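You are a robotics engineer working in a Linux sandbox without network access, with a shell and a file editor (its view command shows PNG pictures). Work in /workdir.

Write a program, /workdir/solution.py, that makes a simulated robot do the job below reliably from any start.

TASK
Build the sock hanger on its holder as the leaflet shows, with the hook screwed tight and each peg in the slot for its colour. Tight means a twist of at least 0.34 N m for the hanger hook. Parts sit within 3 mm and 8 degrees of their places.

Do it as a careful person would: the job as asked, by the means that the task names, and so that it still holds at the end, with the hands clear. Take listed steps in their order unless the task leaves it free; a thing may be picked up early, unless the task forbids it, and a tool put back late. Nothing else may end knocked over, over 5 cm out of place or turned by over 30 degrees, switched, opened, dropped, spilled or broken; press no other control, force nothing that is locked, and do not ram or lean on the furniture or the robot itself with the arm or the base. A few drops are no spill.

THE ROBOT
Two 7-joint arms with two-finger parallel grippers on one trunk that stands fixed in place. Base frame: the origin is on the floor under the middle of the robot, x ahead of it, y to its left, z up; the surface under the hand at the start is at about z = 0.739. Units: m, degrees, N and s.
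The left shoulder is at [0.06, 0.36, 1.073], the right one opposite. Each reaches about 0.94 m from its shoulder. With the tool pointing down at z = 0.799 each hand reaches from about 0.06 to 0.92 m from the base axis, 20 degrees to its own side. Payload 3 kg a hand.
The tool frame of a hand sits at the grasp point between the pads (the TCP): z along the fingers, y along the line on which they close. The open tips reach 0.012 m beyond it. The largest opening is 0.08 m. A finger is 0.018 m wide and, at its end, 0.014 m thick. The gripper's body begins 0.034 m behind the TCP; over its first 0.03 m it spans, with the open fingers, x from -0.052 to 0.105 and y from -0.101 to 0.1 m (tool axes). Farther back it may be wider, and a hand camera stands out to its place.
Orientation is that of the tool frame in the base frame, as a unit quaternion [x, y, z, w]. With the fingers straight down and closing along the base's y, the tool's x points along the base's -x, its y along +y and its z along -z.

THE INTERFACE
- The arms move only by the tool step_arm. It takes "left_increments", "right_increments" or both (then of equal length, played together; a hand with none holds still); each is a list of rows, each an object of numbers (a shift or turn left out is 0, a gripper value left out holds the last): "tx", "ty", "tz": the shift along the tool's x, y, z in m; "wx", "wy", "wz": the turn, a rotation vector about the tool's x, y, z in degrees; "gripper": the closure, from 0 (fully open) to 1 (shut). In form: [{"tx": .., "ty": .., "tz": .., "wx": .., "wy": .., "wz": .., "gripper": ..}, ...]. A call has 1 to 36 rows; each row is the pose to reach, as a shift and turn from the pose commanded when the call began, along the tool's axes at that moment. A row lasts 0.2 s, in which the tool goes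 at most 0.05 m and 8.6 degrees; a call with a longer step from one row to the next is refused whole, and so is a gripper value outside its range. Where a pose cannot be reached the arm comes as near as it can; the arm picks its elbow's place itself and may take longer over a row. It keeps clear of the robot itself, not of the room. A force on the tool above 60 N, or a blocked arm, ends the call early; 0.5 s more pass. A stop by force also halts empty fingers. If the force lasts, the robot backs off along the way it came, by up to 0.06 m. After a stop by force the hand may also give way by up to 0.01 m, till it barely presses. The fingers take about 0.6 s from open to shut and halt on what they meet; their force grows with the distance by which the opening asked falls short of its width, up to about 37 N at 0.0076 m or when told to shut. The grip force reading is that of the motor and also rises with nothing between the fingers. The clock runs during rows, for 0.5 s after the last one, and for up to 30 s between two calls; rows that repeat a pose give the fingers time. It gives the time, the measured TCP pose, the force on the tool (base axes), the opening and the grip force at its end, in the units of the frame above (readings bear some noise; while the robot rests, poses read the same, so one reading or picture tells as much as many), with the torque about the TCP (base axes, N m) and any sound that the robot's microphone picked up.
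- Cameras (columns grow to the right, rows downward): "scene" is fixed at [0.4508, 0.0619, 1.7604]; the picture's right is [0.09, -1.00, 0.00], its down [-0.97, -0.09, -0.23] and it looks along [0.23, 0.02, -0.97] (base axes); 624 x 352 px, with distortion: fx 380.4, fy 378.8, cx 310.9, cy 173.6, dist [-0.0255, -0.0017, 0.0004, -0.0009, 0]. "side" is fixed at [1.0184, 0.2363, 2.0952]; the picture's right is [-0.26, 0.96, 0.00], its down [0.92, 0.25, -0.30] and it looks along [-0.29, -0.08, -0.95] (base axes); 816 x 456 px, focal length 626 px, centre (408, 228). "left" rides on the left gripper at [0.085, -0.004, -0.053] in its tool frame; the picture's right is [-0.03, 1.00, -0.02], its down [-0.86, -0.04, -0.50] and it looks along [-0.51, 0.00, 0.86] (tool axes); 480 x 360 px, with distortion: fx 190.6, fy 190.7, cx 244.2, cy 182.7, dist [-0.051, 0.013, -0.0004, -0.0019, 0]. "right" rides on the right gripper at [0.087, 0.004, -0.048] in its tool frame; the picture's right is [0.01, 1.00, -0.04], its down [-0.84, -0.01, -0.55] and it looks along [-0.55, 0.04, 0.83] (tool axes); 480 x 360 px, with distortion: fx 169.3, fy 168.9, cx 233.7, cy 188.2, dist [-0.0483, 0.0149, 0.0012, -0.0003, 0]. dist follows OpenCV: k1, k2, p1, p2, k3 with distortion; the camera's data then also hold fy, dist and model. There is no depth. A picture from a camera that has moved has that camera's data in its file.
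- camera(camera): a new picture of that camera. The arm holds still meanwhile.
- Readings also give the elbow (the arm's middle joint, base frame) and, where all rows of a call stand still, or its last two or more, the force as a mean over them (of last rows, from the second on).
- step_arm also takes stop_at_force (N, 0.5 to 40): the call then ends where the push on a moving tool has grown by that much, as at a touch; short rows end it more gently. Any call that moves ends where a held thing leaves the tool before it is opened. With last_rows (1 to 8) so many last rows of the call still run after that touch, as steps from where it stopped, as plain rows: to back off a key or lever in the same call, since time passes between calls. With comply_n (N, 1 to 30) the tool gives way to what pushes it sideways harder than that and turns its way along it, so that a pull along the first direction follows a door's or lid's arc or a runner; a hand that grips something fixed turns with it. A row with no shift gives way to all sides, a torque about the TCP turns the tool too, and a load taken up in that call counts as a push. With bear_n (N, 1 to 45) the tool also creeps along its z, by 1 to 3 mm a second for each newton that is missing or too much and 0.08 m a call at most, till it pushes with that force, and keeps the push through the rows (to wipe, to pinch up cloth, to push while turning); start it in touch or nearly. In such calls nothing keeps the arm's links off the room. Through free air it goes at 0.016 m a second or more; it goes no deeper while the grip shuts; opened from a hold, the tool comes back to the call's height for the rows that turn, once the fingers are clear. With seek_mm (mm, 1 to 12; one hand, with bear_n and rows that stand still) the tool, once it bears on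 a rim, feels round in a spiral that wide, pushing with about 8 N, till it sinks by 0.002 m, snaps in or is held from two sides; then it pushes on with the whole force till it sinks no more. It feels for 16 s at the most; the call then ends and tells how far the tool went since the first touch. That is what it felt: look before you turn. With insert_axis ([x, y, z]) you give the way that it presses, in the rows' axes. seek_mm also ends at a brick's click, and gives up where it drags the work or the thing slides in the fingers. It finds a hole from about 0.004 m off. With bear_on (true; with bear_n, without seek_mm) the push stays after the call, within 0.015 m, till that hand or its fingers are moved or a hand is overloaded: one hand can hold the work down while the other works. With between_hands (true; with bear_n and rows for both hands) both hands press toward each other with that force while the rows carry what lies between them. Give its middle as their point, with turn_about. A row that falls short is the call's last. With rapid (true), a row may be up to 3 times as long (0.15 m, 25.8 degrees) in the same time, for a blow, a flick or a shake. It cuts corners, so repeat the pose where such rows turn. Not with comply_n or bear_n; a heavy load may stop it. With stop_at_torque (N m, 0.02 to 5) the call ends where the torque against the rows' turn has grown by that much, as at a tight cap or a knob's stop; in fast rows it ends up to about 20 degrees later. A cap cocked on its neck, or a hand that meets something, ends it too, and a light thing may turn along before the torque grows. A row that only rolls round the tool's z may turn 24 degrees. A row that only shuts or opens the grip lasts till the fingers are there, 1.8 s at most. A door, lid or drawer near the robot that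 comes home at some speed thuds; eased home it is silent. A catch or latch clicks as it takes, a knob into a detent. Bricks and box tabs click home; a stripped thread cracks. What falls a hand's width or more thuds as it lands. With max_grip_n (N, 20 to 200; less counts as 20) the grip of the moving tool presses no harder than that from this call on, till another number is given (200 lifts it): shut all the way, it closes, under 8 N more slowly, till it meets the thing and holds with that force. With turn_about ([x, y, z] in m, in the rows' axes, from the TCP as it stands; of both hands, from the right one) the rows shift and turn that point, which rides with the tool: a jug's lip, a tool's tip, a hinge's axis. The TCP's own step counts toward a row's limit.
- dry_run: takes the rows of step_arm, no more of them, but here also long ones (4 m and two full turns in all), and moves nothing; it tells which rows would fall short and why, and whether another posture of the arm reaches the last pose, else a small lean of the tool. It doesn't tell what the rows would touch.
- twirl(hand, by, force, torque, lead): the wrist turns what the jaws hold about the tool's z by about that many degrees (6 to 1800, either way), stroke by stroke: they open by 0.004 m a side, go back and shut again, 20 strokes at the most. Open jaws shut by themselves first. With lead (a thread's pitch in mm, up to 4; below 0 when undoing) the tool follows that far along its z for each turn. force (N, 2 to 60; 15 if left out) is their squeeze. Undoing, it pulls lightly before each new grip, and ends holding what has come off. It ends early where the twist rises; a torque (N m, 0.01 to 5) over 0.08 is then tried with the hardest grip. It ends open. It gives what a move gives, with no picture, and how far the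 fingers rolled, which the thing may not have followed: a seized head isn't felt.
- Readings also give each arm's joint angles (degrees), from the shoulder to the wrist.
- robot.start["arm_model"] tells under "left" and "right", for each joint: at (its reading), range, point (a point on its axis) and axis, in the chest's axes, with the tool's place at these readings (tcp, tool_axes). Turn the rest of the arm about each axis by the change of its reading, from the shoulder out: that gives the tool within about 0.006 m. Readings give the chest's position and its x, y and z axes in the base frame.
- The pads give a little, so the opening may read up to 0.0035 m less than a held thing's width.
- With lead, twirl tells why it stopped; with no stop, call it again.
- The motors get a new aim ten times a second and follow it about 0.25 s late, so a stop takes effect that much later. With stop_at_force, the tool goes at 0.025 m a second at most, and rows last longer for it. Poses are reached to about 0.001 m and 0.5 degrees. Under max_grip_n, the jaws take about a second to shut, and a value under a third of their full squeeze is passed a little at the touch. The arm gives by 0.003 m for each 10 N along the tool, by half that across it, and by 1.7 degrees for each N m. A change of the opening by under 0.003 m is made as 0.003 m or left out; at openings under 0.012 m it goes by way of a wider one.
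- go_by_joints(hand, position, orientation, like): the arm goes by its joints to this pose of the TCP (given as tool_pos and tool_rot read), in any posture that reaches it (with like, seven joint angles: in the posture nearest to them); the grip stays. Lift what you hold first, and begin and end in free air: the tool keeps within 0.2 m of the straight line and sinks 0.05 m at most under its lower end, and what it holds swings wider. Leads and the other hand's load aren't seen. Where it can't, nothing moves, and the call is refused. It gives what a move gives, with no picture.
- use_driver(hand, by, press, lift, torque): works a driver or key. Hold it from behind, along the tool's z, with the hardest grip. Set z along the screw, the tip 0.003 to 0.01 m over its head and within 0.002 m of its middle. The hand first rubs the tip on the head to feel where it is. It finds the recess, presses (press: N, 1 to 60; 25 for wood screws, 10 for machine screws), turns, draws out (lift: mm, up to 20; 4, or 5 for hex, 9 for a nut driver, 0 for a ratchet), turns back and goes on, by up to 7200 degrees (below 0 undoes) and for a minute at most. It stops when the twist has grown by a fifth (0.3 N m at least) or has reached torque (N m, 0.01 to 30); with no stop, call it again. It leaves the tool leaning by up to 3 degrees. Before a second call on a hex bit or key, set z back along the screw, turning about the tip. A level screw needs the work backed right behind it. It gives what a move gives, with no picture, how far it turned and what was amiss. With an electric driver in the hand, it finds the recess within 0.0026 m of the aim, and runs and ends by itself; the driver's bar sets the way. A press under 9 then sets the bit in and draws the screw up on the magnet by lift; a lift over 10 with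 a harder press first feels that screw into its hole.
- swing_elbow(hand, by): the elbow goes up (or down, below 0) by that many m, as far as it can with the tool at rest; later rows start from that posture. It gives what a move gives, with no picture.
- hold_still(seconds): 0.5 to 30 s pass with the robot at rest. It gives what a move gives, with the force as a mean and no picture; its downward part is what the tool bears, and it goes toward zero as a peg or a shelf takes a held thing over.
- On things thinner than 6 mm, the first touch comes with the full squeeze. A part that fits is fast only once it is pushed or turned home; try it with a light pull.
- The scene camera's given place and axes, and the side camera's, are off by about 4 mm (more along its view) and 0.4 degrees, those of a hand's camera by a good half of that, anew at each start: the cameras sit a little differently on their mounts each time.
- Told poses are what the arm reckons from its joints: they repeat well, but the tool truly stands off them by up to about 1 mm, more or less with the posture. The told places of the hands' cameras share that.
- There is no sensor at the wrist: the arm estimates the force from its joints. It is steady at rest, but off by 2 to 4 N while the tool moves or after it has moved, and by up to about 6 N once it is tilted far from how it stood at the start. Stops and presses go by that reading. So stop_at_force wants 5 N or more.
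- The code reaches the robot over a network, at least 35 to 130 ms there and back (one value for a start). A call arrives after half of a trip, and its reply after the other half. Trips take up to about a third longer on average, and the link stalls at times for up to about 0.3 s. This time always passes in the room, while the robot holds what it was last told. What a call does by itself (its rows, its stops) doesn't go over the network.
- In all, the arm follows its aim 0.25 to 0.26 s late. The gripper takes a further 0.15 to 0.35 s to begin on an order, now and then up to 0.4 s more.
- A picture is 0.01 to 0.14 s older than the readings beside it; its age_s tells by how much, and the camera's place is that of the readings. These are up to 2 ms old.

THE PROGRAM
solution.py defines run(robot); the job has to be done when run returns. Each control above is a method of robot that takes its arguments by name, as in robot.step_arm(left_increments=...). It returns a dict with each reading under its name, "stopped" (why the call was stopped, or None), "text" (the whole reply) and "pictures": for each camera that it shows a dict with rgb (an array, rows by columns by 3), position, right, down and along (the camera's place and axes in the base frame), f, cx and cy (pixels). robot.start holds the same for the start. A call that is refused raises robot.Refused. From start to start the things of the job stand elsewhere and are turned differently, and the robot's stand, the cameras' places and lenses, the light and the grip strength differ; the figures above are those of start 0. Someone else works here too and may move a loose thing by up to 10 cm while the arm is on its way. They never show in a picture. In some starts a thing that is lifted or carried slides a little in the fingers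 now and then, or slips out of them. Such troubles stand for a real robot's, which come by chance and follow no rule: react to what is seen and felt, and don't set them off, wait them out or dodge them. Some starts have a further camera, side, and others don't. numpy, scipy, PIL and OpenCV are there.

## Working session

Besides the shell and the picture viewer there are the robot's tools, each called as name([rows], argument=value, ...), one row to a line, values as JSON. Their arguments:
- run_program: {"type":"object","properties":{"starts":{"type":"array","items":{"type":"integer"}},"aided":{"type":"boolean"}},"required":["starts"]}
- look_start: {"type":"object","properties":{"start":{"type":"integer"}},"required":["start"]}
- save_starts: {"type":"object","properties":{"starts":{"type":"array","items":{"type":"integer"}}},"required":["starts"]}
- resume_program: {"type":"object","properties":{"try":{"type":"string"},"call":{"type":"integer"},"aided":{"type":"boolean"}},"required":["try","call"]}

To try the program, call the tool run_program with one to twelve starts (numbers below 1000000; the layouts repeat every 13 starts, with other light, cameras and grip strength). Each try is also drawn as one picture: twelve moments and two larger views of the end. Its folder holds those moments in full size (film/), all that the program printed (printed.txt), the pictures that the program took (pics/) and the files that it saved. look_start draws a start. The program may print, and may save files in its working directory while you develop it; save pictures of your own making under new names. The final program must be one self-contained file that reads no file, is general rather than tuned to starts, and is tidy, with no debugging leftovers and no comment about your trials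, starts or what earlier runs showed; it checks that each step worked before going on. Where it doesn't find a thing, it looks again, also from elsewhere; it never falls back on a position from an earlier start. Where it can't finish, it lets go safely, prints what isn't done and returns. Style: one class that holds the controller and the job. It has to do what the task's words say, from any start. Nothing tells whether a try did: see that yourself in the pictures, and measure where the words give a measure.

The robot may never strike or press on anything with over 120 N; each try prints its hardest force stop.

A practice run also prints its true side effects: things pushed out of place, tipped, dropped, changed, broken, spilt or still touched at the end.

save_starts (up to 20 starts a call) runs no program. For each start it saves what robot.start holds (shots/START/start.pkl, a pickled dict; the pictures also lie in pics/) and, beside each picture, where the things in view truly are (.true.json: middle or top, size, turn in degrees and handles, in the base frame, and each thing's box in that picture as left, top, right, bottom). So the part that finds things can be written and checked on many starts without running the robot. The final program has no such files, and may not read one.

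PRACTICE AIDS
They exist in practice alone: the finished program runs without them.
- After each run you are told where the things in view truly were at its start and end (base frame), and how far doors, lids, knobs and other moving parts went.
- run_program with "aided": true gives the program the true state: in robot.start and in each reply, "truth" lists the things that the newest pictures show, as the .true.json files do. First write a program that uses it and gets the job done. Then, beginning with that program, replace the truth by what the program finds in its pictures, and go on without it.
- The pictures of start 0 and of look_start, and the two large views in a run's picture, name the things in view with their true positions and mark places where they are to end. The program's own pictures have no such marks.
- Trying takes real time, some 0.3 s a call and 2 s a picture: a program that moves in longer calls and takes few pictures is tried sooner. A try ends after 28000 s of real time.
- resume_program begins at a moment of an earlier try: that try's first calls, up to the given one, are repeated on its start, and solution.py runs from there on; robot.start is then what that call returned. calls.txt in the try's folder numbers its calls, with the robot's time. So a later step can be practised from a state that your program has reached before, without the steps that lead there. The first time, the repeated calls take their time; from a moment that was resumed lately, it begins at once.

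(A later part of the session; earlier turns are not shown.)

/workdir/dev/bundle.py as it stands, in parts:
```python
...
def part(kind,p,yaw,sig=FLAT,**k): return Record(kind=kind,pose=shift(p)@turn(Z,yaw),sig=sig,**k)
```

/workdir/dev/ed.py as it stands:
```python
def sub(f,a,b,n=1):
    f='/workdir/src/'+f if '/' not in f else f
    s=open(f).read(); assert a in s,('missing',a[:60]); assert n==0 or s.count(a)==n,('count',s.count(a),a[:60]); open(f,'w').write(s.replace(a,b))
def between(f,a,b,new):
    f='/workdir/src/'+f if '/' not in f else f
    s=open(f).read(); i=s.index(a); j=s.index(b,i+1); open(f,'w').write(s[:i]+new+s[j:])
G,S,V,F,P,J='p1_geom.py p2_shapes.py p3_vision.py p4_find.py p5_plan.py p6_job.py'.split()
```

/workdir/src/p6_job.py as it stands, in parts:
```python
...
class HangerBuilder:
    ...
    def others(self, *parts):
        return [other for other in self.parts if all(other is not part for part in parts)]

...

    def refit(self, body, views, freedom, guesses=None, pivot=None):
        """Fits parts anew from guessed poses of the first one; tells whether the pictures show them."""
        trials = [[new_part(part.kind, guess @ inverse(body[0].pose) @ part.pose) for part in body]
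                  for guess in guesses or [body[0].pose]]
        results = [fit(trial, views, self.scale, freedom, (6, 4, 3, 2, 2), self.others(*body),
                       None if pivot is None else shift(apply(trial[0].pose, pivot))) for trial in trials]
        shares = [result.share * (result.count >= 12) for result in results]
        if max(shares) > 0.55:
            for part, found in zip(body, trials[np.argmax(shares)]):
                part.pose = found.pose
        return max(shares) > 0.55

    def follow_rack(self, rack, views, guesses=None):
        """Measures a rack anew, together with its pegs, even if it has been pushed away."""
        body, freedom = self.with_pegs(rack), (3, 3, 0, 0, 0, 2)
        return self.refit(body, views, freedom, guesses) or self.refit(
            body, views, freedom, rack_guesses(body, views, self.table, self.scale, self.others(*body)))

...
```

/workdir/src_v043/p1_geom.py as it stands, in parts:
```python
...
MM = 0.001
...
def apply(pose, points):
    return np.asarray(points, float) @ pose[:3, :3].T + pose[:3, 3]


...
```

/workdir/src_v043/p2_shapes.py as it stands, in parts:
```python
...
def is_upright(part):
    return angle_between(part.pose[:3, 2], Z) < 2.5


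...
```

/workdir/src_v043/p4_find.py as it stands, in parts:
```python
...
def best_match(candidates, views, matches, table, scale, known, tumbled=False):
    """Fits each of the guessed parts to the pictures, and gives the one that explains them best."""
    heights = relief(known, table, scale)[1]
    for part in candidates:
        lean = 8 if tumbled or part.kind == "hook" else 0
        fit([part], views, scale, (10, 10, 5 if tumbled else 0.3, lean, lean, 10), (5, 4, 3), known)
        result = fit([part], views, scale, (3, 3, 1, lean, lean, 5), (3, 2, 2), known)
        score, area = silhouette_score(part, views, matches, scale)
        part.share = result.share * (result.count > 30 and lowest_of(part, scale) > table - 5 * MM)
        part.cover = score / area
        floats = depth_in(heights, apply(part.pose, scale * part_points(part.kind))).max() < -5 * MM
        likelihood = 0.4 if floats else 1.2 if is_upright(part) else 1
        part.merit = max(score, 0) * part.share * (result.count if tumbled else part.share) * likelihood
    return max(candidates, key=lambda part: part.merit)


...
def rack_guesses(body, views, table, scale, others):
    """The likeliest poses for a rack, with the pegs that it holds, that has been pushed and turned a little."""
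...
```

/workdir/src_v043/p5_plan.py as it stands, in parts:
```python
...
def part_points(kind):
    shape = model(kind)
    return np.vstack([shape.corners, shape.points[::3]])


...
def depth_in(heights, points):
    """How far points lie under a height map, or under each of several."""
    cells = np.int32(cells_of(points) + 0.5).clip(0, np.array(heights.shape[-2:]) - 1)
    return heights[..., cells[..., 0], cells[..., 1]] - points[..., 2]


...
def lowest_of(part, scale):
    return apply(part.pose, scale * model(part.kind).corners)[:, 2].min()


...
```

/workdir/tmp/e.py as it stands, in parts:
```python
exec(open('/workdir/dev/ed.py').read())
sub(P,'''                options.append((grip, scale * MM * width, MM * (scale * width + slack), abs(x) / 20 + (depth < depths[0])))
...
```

View /workdir/tmp/a.png

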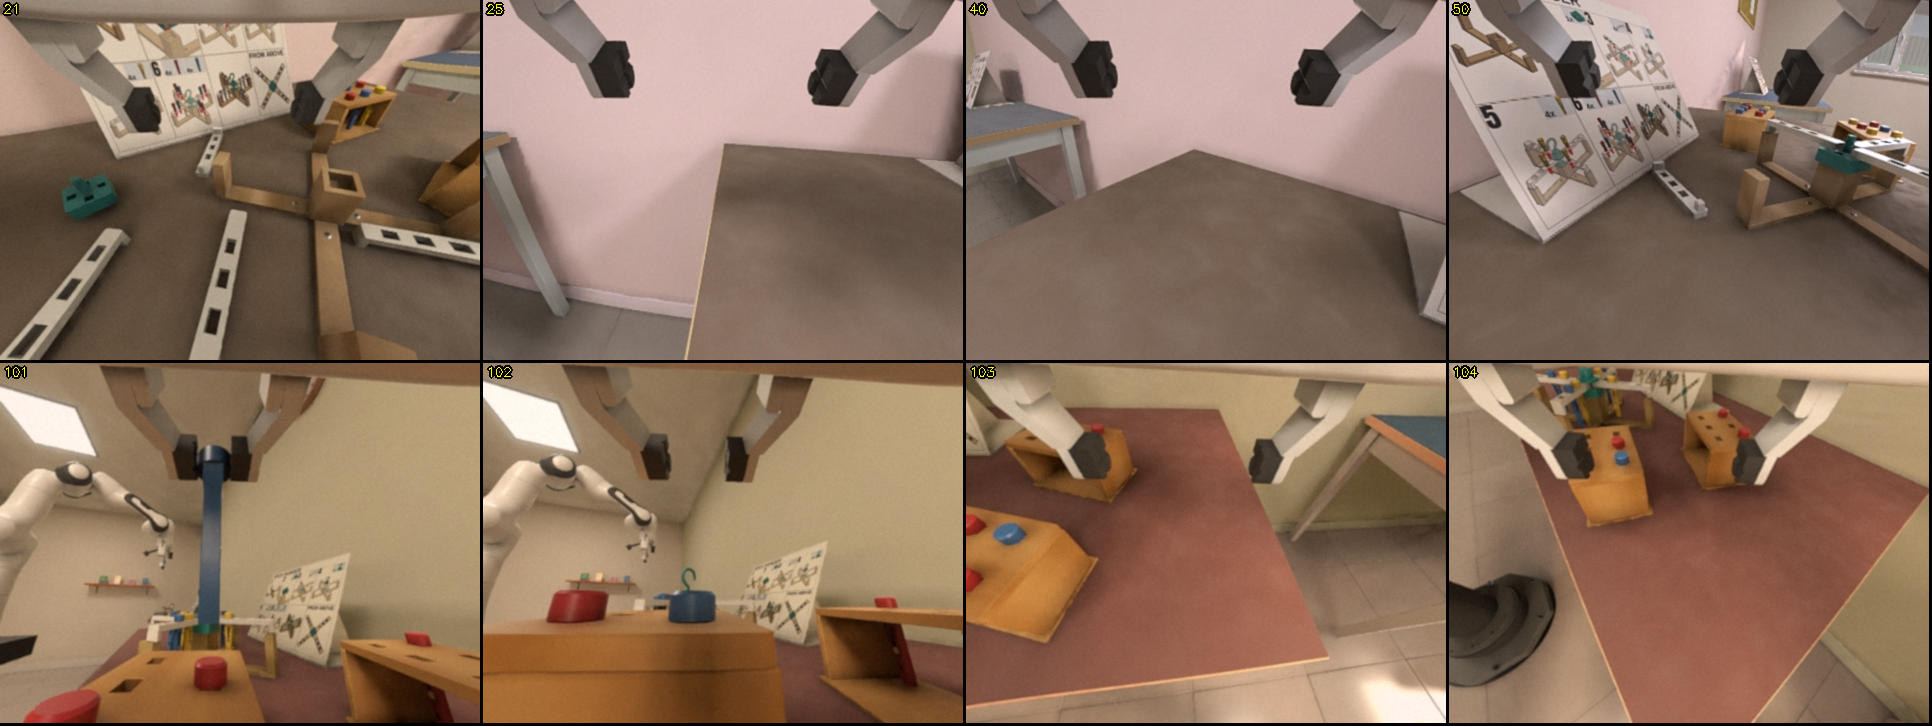

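```bash
cd /workdir; python - <<'E'
exec(open('/workdir/dev/ed.py').read())
sub(J,'''    def refit(self, body, views, freedom, guesses=None, pivot=None):''','''    def refit(self, body, views, freedom, guesses=None, pivot=None, fewest_edges=12):''')
sub(J,'(result.count >= 12)','(result.count >= fewest_edges)')
sub(J,'''rack_guesses(body, views, self.table, self.scale, self.others(*body)))''','''rack_guesses(body, views, self.table, self.scale, self.others(*body)), fewest_edges=70)''')
sub(F,'''        part.share = result.share * (result.count > 30 and lowest_of(part, scale) > table - 5 * MM)
        part.cover = score / area
        floats = depth_in(heights, apply(part.pose, scale * part_points(part.kind))).max() < -5 * MM
        likelihood = 0.4 if floats else 1.2 if is_upright(part) else 1
''','''        air = -depth_in(heights, apply(part.pose, scale * part_points(part.kind))).max()
        part.share = result.share * (result.count > 30 and air < 0.02 and lowest_of(part, scale) > table - 5 * MM)
        part.cover = score / area
        likelihood = 0.4 if air > 5 * MM else 1.2 if is_upright(part) else 1
''')
E
grep -h "refit rack" runs/04[34]_*/log.txt | grep "/30\|/15" | awk '{print $3,$4,$5}' | sort | tr '\n' ';'; awk 'length>130' src/*.py
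```

```text
0.36 n34 /15;0.36 n61 /15;0.42 n37 /15;0.62 n84 /15;0.70 n220 /30;0.76 n140 /30;0.80 n252 /30;0.80 n96 /30;0.81 n277 /30;0.82 n150 /30;0.82 n18 /15;0.84 n186 /30;0.85 n102 /30;0.85 n128 /30;0.85 n129 /30;0.85 n158 /30;0.85 n188 /30;0.85 n268 /30;0.86 n146 /30;0.86 n282 /30;0.87 n219 /30;0.88 n105 /30;0.88 n106 /30;0.88 n162 /30;0.88 n189 /30;0.88 n218 /30;0.88 n259 /30;0.91 n174 /30;0.92 n110 /30;0.92 n130 /30;0.92 n288 /30;0.92 n290 /30;0.93 n173 /30;0.93 n261 /30;0.93 n292 /30;0.93 n293 /30;0.94 n135 /15;0.94 n291 /30;0.95 n134 /30;0.95 n296 /30;0.96 n115 /30;0.97 n185 /30;0.97 n93 /30;0.98 n187 /30;0.98 n95 /30;1.00 n120 /30;1.00 n16 /15;1.00 n60 /30;1.00 n60 /30;1.00 n60 /30;1.00 n97 /30;1.00 n97 /30;1.00 n97 /30;
```

```bash
cd /workdir && ls && wc -l src/*.py && cat src/p*.py dev/debug.py > solution.py && OMP_NUM_THREADS=1 python -c "import solution" && awk 'length>130' src/*.py && ls runs | tail -30
```

```text
dev
final_031.py
log.txt
pics
runs
shots
solution.py
src
src_v015
src_v020
src_v023
src_v024
src_v025
src_v028
src_v030
src_v036
src_v038
src_v039
src_v043
start0
tmp
   152 src/p1_geom.py
   244 src/p2_shapes.py
   185 src/p3_vision.py
   470 src/p4_find.py
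   350 src/p5_plan.py
   945 src/p6_job.py
  2346 total
041_start110
041_start111
041_start112
041_start113
041_start114
041_start115
041_start116
041_start117
042_start108
042_start109
042_start110
042_start111
042_start112
042_start113
042_start114
042_start115
043_start108
043_start109
043_start113
043_start118
043_start119
043_start120
043_start121
043_start122
044_start109
044_start113
044_start118
044_start121
044_start122
044_start123
```

```bash
cd /workdir && cat src/p6*.py
```

```text
# ------------------------------------------------------------------------------ the job

class HangerBuilder:
    """Drives the arms and builds the hanger."""

    def __init__(self, robot):
        self.robot = robot
        self.reading = robot.start
        self.mounts = {hand: np.eye(4) for hand in HANDS}
        self.balances = {hand: np.ones(3) for hand in HANDS}
        self.strengths = {hand: {} for hand in HANDS}
        self.table, self.scale = TABLE_HEIGHT, 1.0
        self.holder = self.leaflet = self.ground = None
        self.parts, self.seats, self.failed_moves, self.slid_racks = [], [], [], []
        self.load, self.free_hands, self.dead_ends = None, HANDS, 0
        self.aims = {hand: self.tool(hand) for hand in HANDS}

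    # Moving

    def tool(self, hand):
        pose = shift(self.reading[hand + "_tool_pos"])
        pose[:3, :3] = Rotation.from_quat(self.reading[hand + "_tool_rot"]).as_matrix()
        return pose

    def opening(self, hand):
        return self.reading[hand + "_grip_width"]

    def play(self, hand, poses, opening=None, **options):
        """Runs the tool through the poses; tells whether nothing stopped it.

        The commanded pose is kept track of; only plain moves, which bear on nothing, correct it by the reading.
        """
        for first in range(0, len(poses), 20):
            some = poses[first:first + 20]
            rows = rows_for(self.aims[hand], some)
            if opening is not None:
                rows = [{**row, "gripper": float(np.clip(1 - opening / FULL_OPENING, 0, 1))} for row in rows]
            self.reading = self.robot.step_arm(**{hand + "_increments": rows}, **options)
            if self.load and self.load.hand == hand:
                self.load.part.pose = self.tool(hand) @ self.load.in_tool
            followed = "stop_at_force" in options or "bear_n" in options or self.arrived(hand, some[-1])
            if self.reading["stopped"] or not followed:
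                self.aims[hand] = self.tool(hand)
                return False
            self.aims[hand] = blend(some[-1], self.tool(hand), 0 if options else 0.3)
        return True

    def go(self, hand, target, step=0.04, **options):
        return self.play(hand, route(hand, self.aims[hand], target, step), **options)

    def grip(self, hand, opening):
        return self.play(hand, [self.aims[hand]], opening)

    def hover(self, hand, pose, height):
        """A pose at least that far over another, where the hand may open wide."""
        heights = self.surroundings()[-1]
        return shift(max(height, lift_needed(hand, pose[None], FULL_OPENING, heights)[0] + 5 * MM) * Z) @ pose

    def height_over(self, hand, target):
        return self.tool(hand)[2, 3] - target[2, 3]

    def push(self, hand):
        return self.reading[hand + "_ft_force"][2]

    def press(self, hand, target, force=0.0):
        """Lowers the tool until it touches, then pushes if a force is given; tells whether it reached the target."""
        free = self.height_over(hand, target) < 4 * MM or self.go(hand, shift(4 * MM * Z) @ target, 5 * MM, stop_at_force=7)
        for _ in range(3):
            if free and self.height_over(hand, target) > MM:
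                deeper = shift(-(self.height_over(hand, target) + 6 * MM) * Z) @ self.aims[hand]
                free = self.go(hand, deeper, 2 * MM, stop_at_force=7)
        self.bear_down(hand, target, force)
        return self.height_over(hand, target) < 3.5 * MM

    def bear_down(self, hand, target, force):
        """Builds a push up in short strokes, and keeps it straight although the loaded arm gives outward.

        At the target, a held part only gets somewhat more than it took on the way. Tells whether it met a firm stop.
        """
        inward, needed = unit((posture(hand, target).shoulder - target[:3, 3]) * (1, 1, 0)), 0
        for _ in range(24):
            height, push = self.height_over(hand, target), self.push(hand)
            needed = push if height > 2 * MM or self.load is None else needed
            stroke = min(5 * MM, GIVE_PER_NEWTON * (min(force, needed + 17) - push), height + 3 * MM)
            aim = shift(((self.aims[hand] - target)[2, 3] - stroke) * Z + GIVE_PER_NEWTON / 3 * (push + 3) * inward) @ target
            if stroke < 1.5 * MM or not self.go(hand, aim, 3 * MM, stop_at_force=25):
                break
        self.relax(hand)
        return push > needed + 8

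    def relax(self, hand):
        """Takes the push off a tool that bears on something, and leaves it where it is."""
        if self.push(hand) > 5:
            self.go(hand, shift(-MM * Z) @ self.tool(hand))

    def rub(self, hand, poses=(), **options):
        """Bears down lightly while the tool runs through the poses or feels round for a hole."""
        down = -self.aims[hand][2, :3]
        self.play(hand, [self.aims[hand]] * 3 + list(poses), bear_n=10, insert_axis=down.tolist(), **options)
        self.aims[hand] = shift(-GIVE_PER_NEWTON * self.push(hand) * Z) @ self.tool(hand)
        self.relax(hand)

    def work_in(self, hand, target, force=0.0):
        """Presses the tool down to the target, feeling for the way where it catches; tells whether it got there."""
        if self.press(hand, target, force):
            return True
        if self.load and not self.holding():
            return False
        self.rub(hand, seek_mm=4)
        return self.press(hand, shift((self.tool(hand) - target)[:3, 3] * (1, 1, 0)) @ target, max(force, 15))

    def others(self, *parts):
        return [other for other in self.parts if all(other is not part for part in parts)]

    def surroundings(self, *but):
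        return relief(self.others(*but), self.table, self.scale)

    def path_to(self, hand, target):
        """Poses that lead to the target over everything that is in the way."""
        start, load = self.aims[hand], self.load if self.load and self.load.hand == hand else None
        heights = self.surroundings(load and load.part)[-1]
        line = np.array([start] + route(hand, start, target, 0.015))
        lifts = np.max([lift_needed(hand, line, opening, heights) for opening in (0.01, 0.045, FULL_OPENING)], 0)
        if load:
            points = np.vstack([apply(turn(Y, droop) @ load.in_tool, self.scale * part_points(load.part.kind))
                                for droop in (0, -DROOP, DROOP)])
            lifts = np.maximum(lifts, depth_in(heights, placed(line, points)).max(1))
        level = (line[:, 2, 3] + lifts).max() + 0.025 if len(line) > 3 else 0
        corners = [start] + [shift(max(level - pose[2, 3], 0) * Z) @ pose for pose in (start, target)] + [target]
        legs = [route(hand, a, b) + [b] for a, b in zip(corners, corners[1:]) if not np.allclose(a, b)]
        return sum(legs, [])[:-1] or [target]

    def arrived(self, hand, target):
        distance, angle = gap(self.tool(hand), target)
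        return distance < 5 * MM and angle < 3

    def is_parked(self, hand):
        return np.linalg.norm(self.tool(hand)[:3, 3] - PARKED * (1, SIDES[hand], 1)) < 0.03

    def park(self, hand):
        if not self.is_parked(hand):
            self.play(hand, self.path_to(hand, pointing_down(PARKED * (1, SIDES[hand], 1))))

    def straighten(self, hand):
        """Gives an arm its plain posture again if its elbow has wandered far to the side."""
        if abs(self.reading[hand + "_joint angles"][2]) > 55:
            self.park(hand)
            pose = dict(position=list(self.reading[hand + "_tool_pos"]), orientation=list(self.reading[hand + "_tool_rot"]))
            with suppress(self.robot.Refused):
                self.reading = self.robot.go_by_joints(hand=hand, like=PARKED_JOINTS, **pose)
                self.aims[hand] = self.tool(hand)

    def travel(self, hand, target, opening=None):
        """Takes a hand to a pose in free air, with the other hand out of the way; an empty one feels its way down."""
        self.park(HANDS[hand == "left"])
        if self.load is None:
            self.straighten(hand)
        descent = 0 if self.load else max(self.table + CLEAR_HEIGHT - target[2, 3], 0)
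        over = shift(descent * Z) @ target
        if not self.play(hand, self.path_to(hand, over), opening) and not self.reading["stopped"]:
            self.play(hand, self.path_to(hand, over), opening)
        if descent and self.arrived(hand, over):
            self.go(hand, target, 5 * MM, stop_at_force=12)
        return self.arrived(hand, target)

    # Looking

    def look(self, hand):
        picture = self.robot.camera(camera=hand)["pictures"][hand]
        return make_view(picture, hand, self.tool(hand), self.opening(hand),
                         self.mounts[hand], self.balances[hand], self.strengths[hand])

    def look_at(self, point, distance, yaw=0.0, pitch=0.0, hands=None):
        """A picture of a point from about that distance, with the tool turned about so."""
        options = np.array(list(product(range(-40, 41, 20), (-10, 0, 10, 20, 30), (20, 30, 40), (1, 1.25, 1.6, 2, 2.6))))
        tools = np.array([pointing_down(point, yaw + more, lean)
                          @ shift(-CAMERA_IN_TOOL - times * distance * turn(Y, -angle)[:3, 2])
                          for more, lean, angle, times in options])
        prices = np.abs(options - (0, pitch, 30, 1)) @ (1 / 20, 1 / 10, 1 / 20, 6)
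        maps, hands = self.surroundings(), hands or self.free_hands
        costs = np.array([prices + pose_costs(hand, shift(-0.02 * Z) @ tools, FULL_OPENING, maps)
                          + 2 * self.is_parked(hand) for hand in hands])
        number, best = np.unravel_index(costs.argmin(), costs.shape)
        if np.isfinite(costs.min()):
            self.travel(hands[number], tools[best], FULL_OPENING)
        return self.look(hands[number])

    def overview(self, attempt):
        """Pictures of the whole table, from somewhat other places at each attempt."""
        views = []
        for hand, x, y in OVERVIEW:
            if hand in self.free_hands:
                place = (x, y, 1.05) + 0.05 * np.sin(2 * attempt) * (X + Y)
                self.travel(hand, pointing_down(place, 0, -10), FULL_OPENING)
                views.append(self.look(hand))
        return views

    def survey(self):
        """Finds the holder, calibrates the hand cameras on it and finds all other things."""
        views = []
        for attempt in range(3):
            views += self.overview(attempt)
            for hand in HANDS:
                self.balances[hand][:] = white_balance([view.rgb for view in views if view.hand == hand])
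            if self.holder is None:
                views += self.calibrate(views)
            if self.holder is not None:
                self.parts = [self.holder] + find_racks(views, self.table, self.scale)
                self.leaflet = find_leaflet(views, self.table, self.scale, self.parts)
                pegs = [part for part in self.parts if part.kind == "peg"]
                tops = [head_colour(peg, views) for peg in pegs]
                if self.leaflet is not None and sum(top is not None for top in tops) == 12:
                    break
        else:
            raise RuntimeError("the holder, the racks or the leaflet can't be found")
        for peg, colour in zip(pegs, share_out_colours(tops)):
            peg.colour = colour
        for hand in HANDS:
            self.strengths[hand].update(colour_strengths([view for view in views if view.hand == hand], pegs))
        self.parts.append(self.leaflet)
        missing = []
        for kinds, colour in ((["hub", "hook"], "teal"), (["arm"] * 4, "white")):
            for part in find_loose(kinds, colour, views, self.table, self.scale, self.parts):
                self.parts.append(part)
                kinds.remove(part.kind)
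            missing += [new_part(kind, self.holder.pose, colour) for kind in kinds]
        self.ground = table_top(self.parts, self.holder.pose[:3, 3], self.scale)
        for part in missing:
            self.search(part)

    def calibrate(self, views):
        """Measures the holder, the kit's scale and the cameras' mounts from close by."""
        found = fit_holder(holder_guesses(views), views)
        if found.share < 0.45:
            return []
        pose = found.holder.pose
        leaflet = find_leaflet(views, pose[2, 3], found.scale, [found.holder])
        self.parts = [part for part in (found.holder, leaflet) if part is not None]
        close = [self.look_at(apply(pose, 0.04 * Z), distance, SIDES[hand] * yaw, pitch, [hand]) for hand in HANDS
                 for distance, yaw, pitch in ((0.21, 45, 0), (0.21, 0, 20), (0.19, -45, 0), (0.21, -120, 0))]
        found = fit_holder([shift(lift * MM * Z) @ pose for lift in (-7, 0, 7)], views + close)
        if found.share > 0.55:
            self.holder, self.scale, self.table = found.holder, found.scale, found.holder.pose[2, 3]
            for hand in HANDS:
                self.mounts[hand][:] = found.mounts[hand]
        return close

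    def read_leaflet(self):
        for yaw in (0, 25, -25):
            order = read_plan(self.look_at(apply(self.leaflet.pose, PLAN_VIEW), 0.2, yaw, 15), self.leaflet)
            if order is not None:
                return order
        raise RuntimeError("the leaflet's colours can't be read")

    def lay_out(self, colours):
        """The seats of all parts, grouped in the leaflet's steps."""
        s, size = SIZE, self.scale * MM

        def seat(kind, colour, name, on, place, depth, yaw=0):
            local = turn(Z, yaw) @ shift(size * place)
            return new_place(local, on, size * depth, wants_push=kind == "peg", kind=kind, colour=colour, name=name)

        holder = new_place(self.holder.pose, part=self.holder)
        hub = seat("hub", "teal", "hub", holder, (s.socket_top - s.hub_bottom) * Z, s.hub_bottom)
        arm_place = (s.hub_hole_at - s.tenon_at) * X + s.arm_seat * Z
        arms = [seat("arm", "white", f"arm {n + 1}", hub, arm_place, s.hub_top - s.arm_seat, 90 * n) for n in range(4)]
        hook_height = s.arm_seat + s.arm_top
        hook = seat("hook", "teal", "hook", hub, hook_height * Z, s.stud_top - hook_height)
        pegs = [[seat("peg", colour, f"{colour} peg of {arm.name}", arm,
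                      (s.slot_first + slot * s.slot_pitch) * X + s.arm_top * Z, s.peg_length) for arm in arms]
                for slot, colour in enumerate(colours)]
        return [[hub], arms, [hook], *pegs]

    def with_pegs(self, part):
        """A part together with the pegs that hang in it."""
        return [part] + [peg for peg in self.parts if peg.carrier is part]

    def refit(self, body, views, freedom, guesses=None, pivot=None, fewest_edges=12):
        """Fits parts anew from guessed poses of the first one; tells whether the pictures show them."""
        trials = [[new_part(part.kind, guess @ inverse(body[0].pose) @ part.pose) for part in body]
                  for guess in guesses or [body[0].pose]]
        results = [fit(trial, views, self.scale, freedom, (6, 4, 3, 2, 2), self.others(*body),
< truncated lines 283-662 >
...  tools = [shift(-MM * Z) @ turned @ grip for turned in turns]
            if caught or (turns[-1] - seat)[2, 3] < 2 * MM:
                if self.tighten(hand, tools, np.median(idle_twists)):
                    return True
                caught = False
            else:
                caught = not self.play(hand, tools[::8], stop_at_torque=0.5)
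                idle_twists += [] if caught else [self.twist(hand)]
            pose = shift(turns[-1][:3, 3]) @ turn(Z, heading(hook.pose[:3, 0]))
            grip = max((move.grip, move.grip @ turn(Z, 180)), key=lambda g: SIDES[hand] * posture(hand, pose @ g).roll)
            load, self.load, hook.pose = self.load, None, pose
            self.grip(hand, 0.06)
            self.go(hand, pose @ grip)
            if stroke % 3 == 1 and self.refit([hook], [self.look(hand)], (0.3, 0.3, 3, 0, 0, 5)):
                pose = shift([*pose[:2, 3], hook.pose[2, 3]]) @ turn(Z, heading(pose[:3, 0]))
            if not self.go(hand, pose @ grip):
                break
            self.grip(hand, 0.0)
            self.load, load.in_tool = load, inverse(grip)
            if not self.holding():
                break
        return False

    def height_in_place(self, part, place, view):
        """How far over its place a picture shows the part, or None if it isn't there."""
        self.follow(place.on, [view])
        wanted = pose_of(place)
        if part.kind == "hook":
            wanted = shift(wanted[:3, 3]) @ turn(Z, heading(part.pose[:3, 0]))
        guesses = [shift(z * Z) @ wanted for z in np.arange(0, place.depth if part.kind == "peg" else MM, 4 * MM)]
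        freedom = {"arm": (2, 2, 2, 0.3, 0.3, 3), "peg": (0.2, 0.2, 2, 0, 0, 0)}.get(part.kind, (0.2, 0.2, 2, 0, 0, 3))
        if not (self.refit([part], [view], freedom, guesses) and self.shows_colour(part, [view]) and is_upright(part)):
            return None
        return part.pose[2, 3] - wanted[2, 3]

    def push_home(self, peg, place):
        """Presses on the middle of a peg's head with the tips of the shut fingers."""
        top = apply(pose_of(place), self.scale * MM * SIZE.head_height * Z)
        tools = np.array([pointing_down(top, yaw, pitch) @ shift(-TIP_EDGE * (np.sign(pitch), 1, 1))
                          for yaw, pitch in product(range(0, 360, 10), (0, -15, 15))])
        maps = self.surroundings(peg)
        costs = np.array([pose_costs(hand, tools, 0.0, maps) + self.is_parked(hand) for hand in HANDS])
        number, best = np.unravel_index(costs.argmin(), costs.shape)
        hand, target, place.wants_push = HANDS[number], tools[best], False
        above = self.hover(hand, target, place.depth + 0.012)
        if np.isfinite(costs.min()) and self.travel(hand, above, 0.0):
            self.work_in(hand, target, PUSH_FIT_FORCE)
            place.wants_push = abs(self.height_over(hand, target)) > 4.5 * MM
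            self.go(hand, above, 0.015)

    def sits(self, part, place, view):
        """Tells whether the part is in its place, looking again if in doubt; a peg that may stand proud is pushed home."""
        for yaw in (0, 60, -60, None):
            height = self.height_in_place(part, place, view)
            allowed = 2.5 * MM if part.kind != "peg" else 1.3 * MM if yaw == 0 else 2 * MM
            if height is not None and abs(height) < allowed and not place.wants_push:
                part.pose = levelled(shift(-height * Z) @ part.pose)
                return True
            if yaw is None:
                return False
            if place.on.part.kind == "arm" and (height is not None or yaw and self.follow(place.on, [view])):
                self.push_home(part, place)
            view = self.look_at(pose_of(place)[:3, 3], 0.16, yaw)

    def carry_out(self, move):
        """Takes a part to its place, and sees that it is there or else where it went; tells whether all went to plan."""
        hand, part = move.hand, move.part
        picked = self.pick(move)
        if not picked:
            self.failed_moves += [move] if picked is False else []
            return False
        done = self.on_stud(part)
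        if not done:
            self.lift_out(move)
            done = self.deliver(move)
        if not done and self.grip(hand, 0.0) and self.holding():
            self.failed_moves.append(move)
            done = self.put_aside(move)
        place = move.place
        if done and part.kind == "hook" and place.on is not None:
            done = self.screw(move)
        self.let_go(move)
        if done and place.on is None and not move.rough:
            part.pose = pose_of(place)
        elif done and place.on is not None and self.sits(part, place, self.look(hand)):
            place.part = part
            part.carrier = place.on.part if part.kind == "peg" else None
        else:
            self.search(part)
            return False
        return True

    def inspect(self):
        """Sees that the hub and the arms are still in their seats, and looks for those that aren't."""
        hub, doubtful = self.seats[0], [seat for seat in self.seats[:5] if seat.part is not None]
        for yaw in (0, 50, -50) if doubtful else ():
            view = self.look_at(apply(self.holder.pose, 0.08 * Z), 0.22, yaw, -10)
            self.follow(hub.on, [view])
            shown = [seat for seat in doubtful if self.follow(seat, [view])]
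            doubtful = [seat for seat in doubtful if not any(seat is other or seat is hub for other in shown)]
            if not doubtful:
                return
        if self.seats[5].part is not None:
            raise RuntimeError("the hanger has come off its holder")
        lost = [seat.part for seat in doubtful]
        self.parts = self.others(*lost)
        for seat, part in zip(doubtful, lost):
            seat.part = None
            self.search(part)

    def square_up(self):
        """Lines the hub and the arms up with the holder; they all have some play. Tells whether they are square."""
        hub, *arms = self.seats[:5]
        extras = np.zeros(len(arms))
        for attempt in range(13):
            turns = np.array([heading((inverse(pose_of(hub) @ arm.local) @ arm.part.pose)[:3, 0]) for arm in arms])
            hub_turn = heading((inverse(pose_of(hub)) @ hub.part.pose)[:3, 0])
            error = max(np.abs(turns).max(), np.abs(turns - hub_turn).max() / 2.7)
            if attempt == 12 or error < 0.8 + 0.03 * attempt:
                return error < 1.5
            worst = np.abs(turns - hub_turn / 3).argmax()
            side = np.sign(hub_turn / 3 - turns[worst])
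            self.swing(arms[worst], side * SOCKET_PLAY + extras[worst])
            extras[worst] += 0.7 * side
            self.inspect()

    def swing(self, seat, beyond):
        """Leads an arm by a peg beyond its line and back onto it; clamped, it turns in the hub only at the hub's stop."""
        centre, grips, moves = pose_of(seat.on), firm_grips("peg", self.scale), []
        motions = [centre @ turn(Z, angle) @ seat.local @ inverse(seat.part.pose) for angle in (beyond, 0)]
        for peg in self.with_pegs(seat.part)[1:]:
            costs = holding_costs([peg.pose] + [motion @ peg.pose for motion in motions], grips, self.surroundings(peg)).max(0)
            costs += [[self.is_parked(hand) - 200 * gap(peg.pose, centre)[0]] for hand in HANDS]
            moves.append(cheapest_move(peg, grips, [(seat, np.eye(4))], costs[None]))
        move = min(moves, key=lambda move: move.cost)
        if np.isinf(move.cost):
            return
        target = shift(2 * MM * Z) @ move.part.pose @ move.grip
        for motion in motions if self.seize(move, target) else ():
            self.go(move.hand, motion @ target, 2 * MM, stop_at_force=20)
        self.let_go(move)

    def seize(self, move, target):
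        """Shuts the fingers on a part of the hanger; tells whether they hold it."""
        hand = move.hand
        if self.travel(hand, self.hover(hand, target, 0.05), move.opening) and self.reach_for(hand, target, move.opening):
            self.grip(hand, 0.0)
        return abs(self.opening(hand) - move.width) < 4 * MM

    def slide(self, move):
        """Slides a rack over the table; tells whether a picture shows it at the end of its way."""
        hand, rack, goal = move.hand, move.part, pose_of(move.place)
        target = rack.pose @ move.grip
        if self.travel(hand, self.hover(hand, target, 0.04), move.opening) and self.press(hand, target):
            self.rub(hand, route(hand, self.aims[hand], goal @ inverse(rack.pose) @ self.aims[hand], 6 * MM))
        self.go(hand, shift(0.07 * Z) @ self.aims[hand], 0.015)
        guesses = [blend(rack.pose, goal, share) for share in np.linspace(0, 1, 30)]
        shown = self.follow_rack(rack, [self.look(hand)], guesses) or self.follow_rack(rack, self.overview(0))
        return shown and gap(rack.pose, goal)[0] < 0.015

    def return_racks(self):
        """Slides the racks back the ways they came, or nearly so where the hand has no room for all of the way."""
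        while self.slid_racks:
            rack, home = self.slid_racks.pop()
            for short in (3 * MM, 0.01, 0.02, 0.03):
                move = self.plan_slide(rack, shift(short * unit((rack.pose - home)[:3, 3])) @ home)
                if np.isfinite(move.cost) and self.slide(move):
                    break
            else:
                print("A rack isn't back in its place.")

    def clear_way_to(self, part, seats):
        """Slides a rack away from a part that can't be taken, or else lifts the hanger; tells whether either was done."""
        move = self.clearing_slide(part)
        if move is None:
            return part.kind == "peg" and self.fetch(part, seats)
        self.slid_racks.append((move.part, move.part.pose))
        return self.slide(move)

    @contextmanager
    def without_hanger(self, hand):
        """Reckons for a while without the hanger and without the hand that holds it."""
        hanger = self.hanger()
        self.parts, self.free_hands = self.others(*hanger), [other for other in HANDS if other != hand]
        try:
            yield
        finally:
            self.parts, self.free_hands = self.parts + hanger, HANDS

    def fetch(self, peg, seats):
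        """Brings out a peg that the hanger hems in while the other hand holds the hanger; tells whether that was tried."""
        def way_aside():
            return min(self.plan(peg, seats, aside=True), key=lambda move: move.cost)

        place, hook, where = self.seats[5], self.seats[5].part, peg.pose
        grips, ends = firm_grips("hook", self.scale), [(place, inverse(pose_of(place)) @ hook.pose)]
        costs = ending_costs(ends, grips, self.surroundings(hook)) + fitting_costs("hook", ends, grips)
        for hand in HANDS:
            lift = cheapest_move(hook, grips, ends, np.where([[other == hand] for other in HANDS], costs, np.inf))
            with self.without_hanger(hand):
                if np.isfinite(lift.cost) and np.isfinite((move := way_aside()).cost):
                    break
        else:
            return False
        if not self.seize(lift, hook.pose @ lift.grip):
            self.let_go(lift)
            return False
        seated = self.aims[hand]
        lifted = self.go(hand, shift(HANGER_LIFT * Z) @ seated, 0.012)
        with self.without_hanger(hand), suppress(RuntimeError):
            for _ in range(4 if lifted else 0):
                self.carry_out(move)
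                if gap(peg.pose, where)[0] > 0.08 or np.isinf((move := way_aside()).cost):
                    break
        self.put_back(lift, seated)
        return True

    def put_back(self, lift, target):
        """Seats the hanger on its holder again and makes sure that the hook, by which it hung, is still tight."""
        hand, hanger, above = lift.hand, self.hanger(), shift(0.025 * Z)
        self.load = Record(move=lift, part=lift.part, hand=hand, in_tool=inverse(lift.grip))
        if self.holding() and self.travel(hand, above @ target):
            frame = [new_part(part.kind, above @ part.pose) for part in hanger if part is not lift.part]
            with self.without_hanger(hand):
                turns = [frame[0].pose @ turn(Z, angle) for angle in range(-24, 25, 3)]
                self.refit(frame, [self.look(hand)], (2, 2, 2, 2, 2, 3), turns)
            target = hanger[0].pose @ inverse(frame[0].pose) @ self.tool(hand)
            if self.go(hand, above @ target) and self.work_in(hand, target):
                self.screw(lift)
        self.let_go(lift)
        lift.part.pose = levelled(target @ inverse(lift.grip))
        self.inspect()

    # The job

    def advance(self, step):
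        """Makes one move toward filling the seats of a step of the leaflet."""
        kind, colour, empty = step[0].kind, step[0].colour, [seat for seat in step if seat.part is None]
        move = self.next_move(empty)
        if move is None:
            loose = sorted(self.loose_parts(kind, colour), key=lambda part: part.carrier is not None)
            missing = len(loose) < len(empty)
            doubtful = new_part(kind, self.holder.pose, colour) if missing else loose[0]
            self.dead_ends += 1
            go_on = self.dead_ends <= MOST_DEAD_ENDS
            if not (go_on and (not missing and self.clear_way_to(doubtful, empty) or self.search(doubtful))):
                raise RuntimeError(f"no {colour} {kind} can be brought to its seat")
        elif not self.carry_out(move) or all(seat.part is not None for seat in step):
            self.inspect()

    def build(self):
        self.survey()
        steps = self.lay_out(self.read_leaflet())
        self.seats = sum(steps, [])
        for _ in range(MOST_MOVES):
            open_steps = [step for step in steps if any(seat.part is None for seat in step)]
            if not open_steps:
                break
            self.advance(open_steps[0])
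        else:
            raise RuntimeError("too many moves went wrong")
        self.return_racks()
        if not self.square_up():
            raise RuntimeError("the arms don't line up with the holder")

    def work(self):
        """Builds the hanger as far as that can be done, and ends with the hands empty and clear."""
        try:
            self.build()
        except (RuntimeError, self.robot.Refused) as trouble:
            empty = ", ".join(seat.name for seat in self.seats if seat.part is None) if self.seats else "all"
            print(f"The hanger isn't finished: {trouble}. Parts not in place: {empty or 'none'}.")
            if self.load is not None:
                move = self.load.move
                if gap(move.part.pose, pose_of(move.place))[0] > move.place.depth + 3 * MM:
                    self.put_aside(move)
                self.let_go(move)
            self.return_racks()
        for hand in HANDS:
            self.park(hand)


def run(robot):
    HangerBuilder(robot).work()
```

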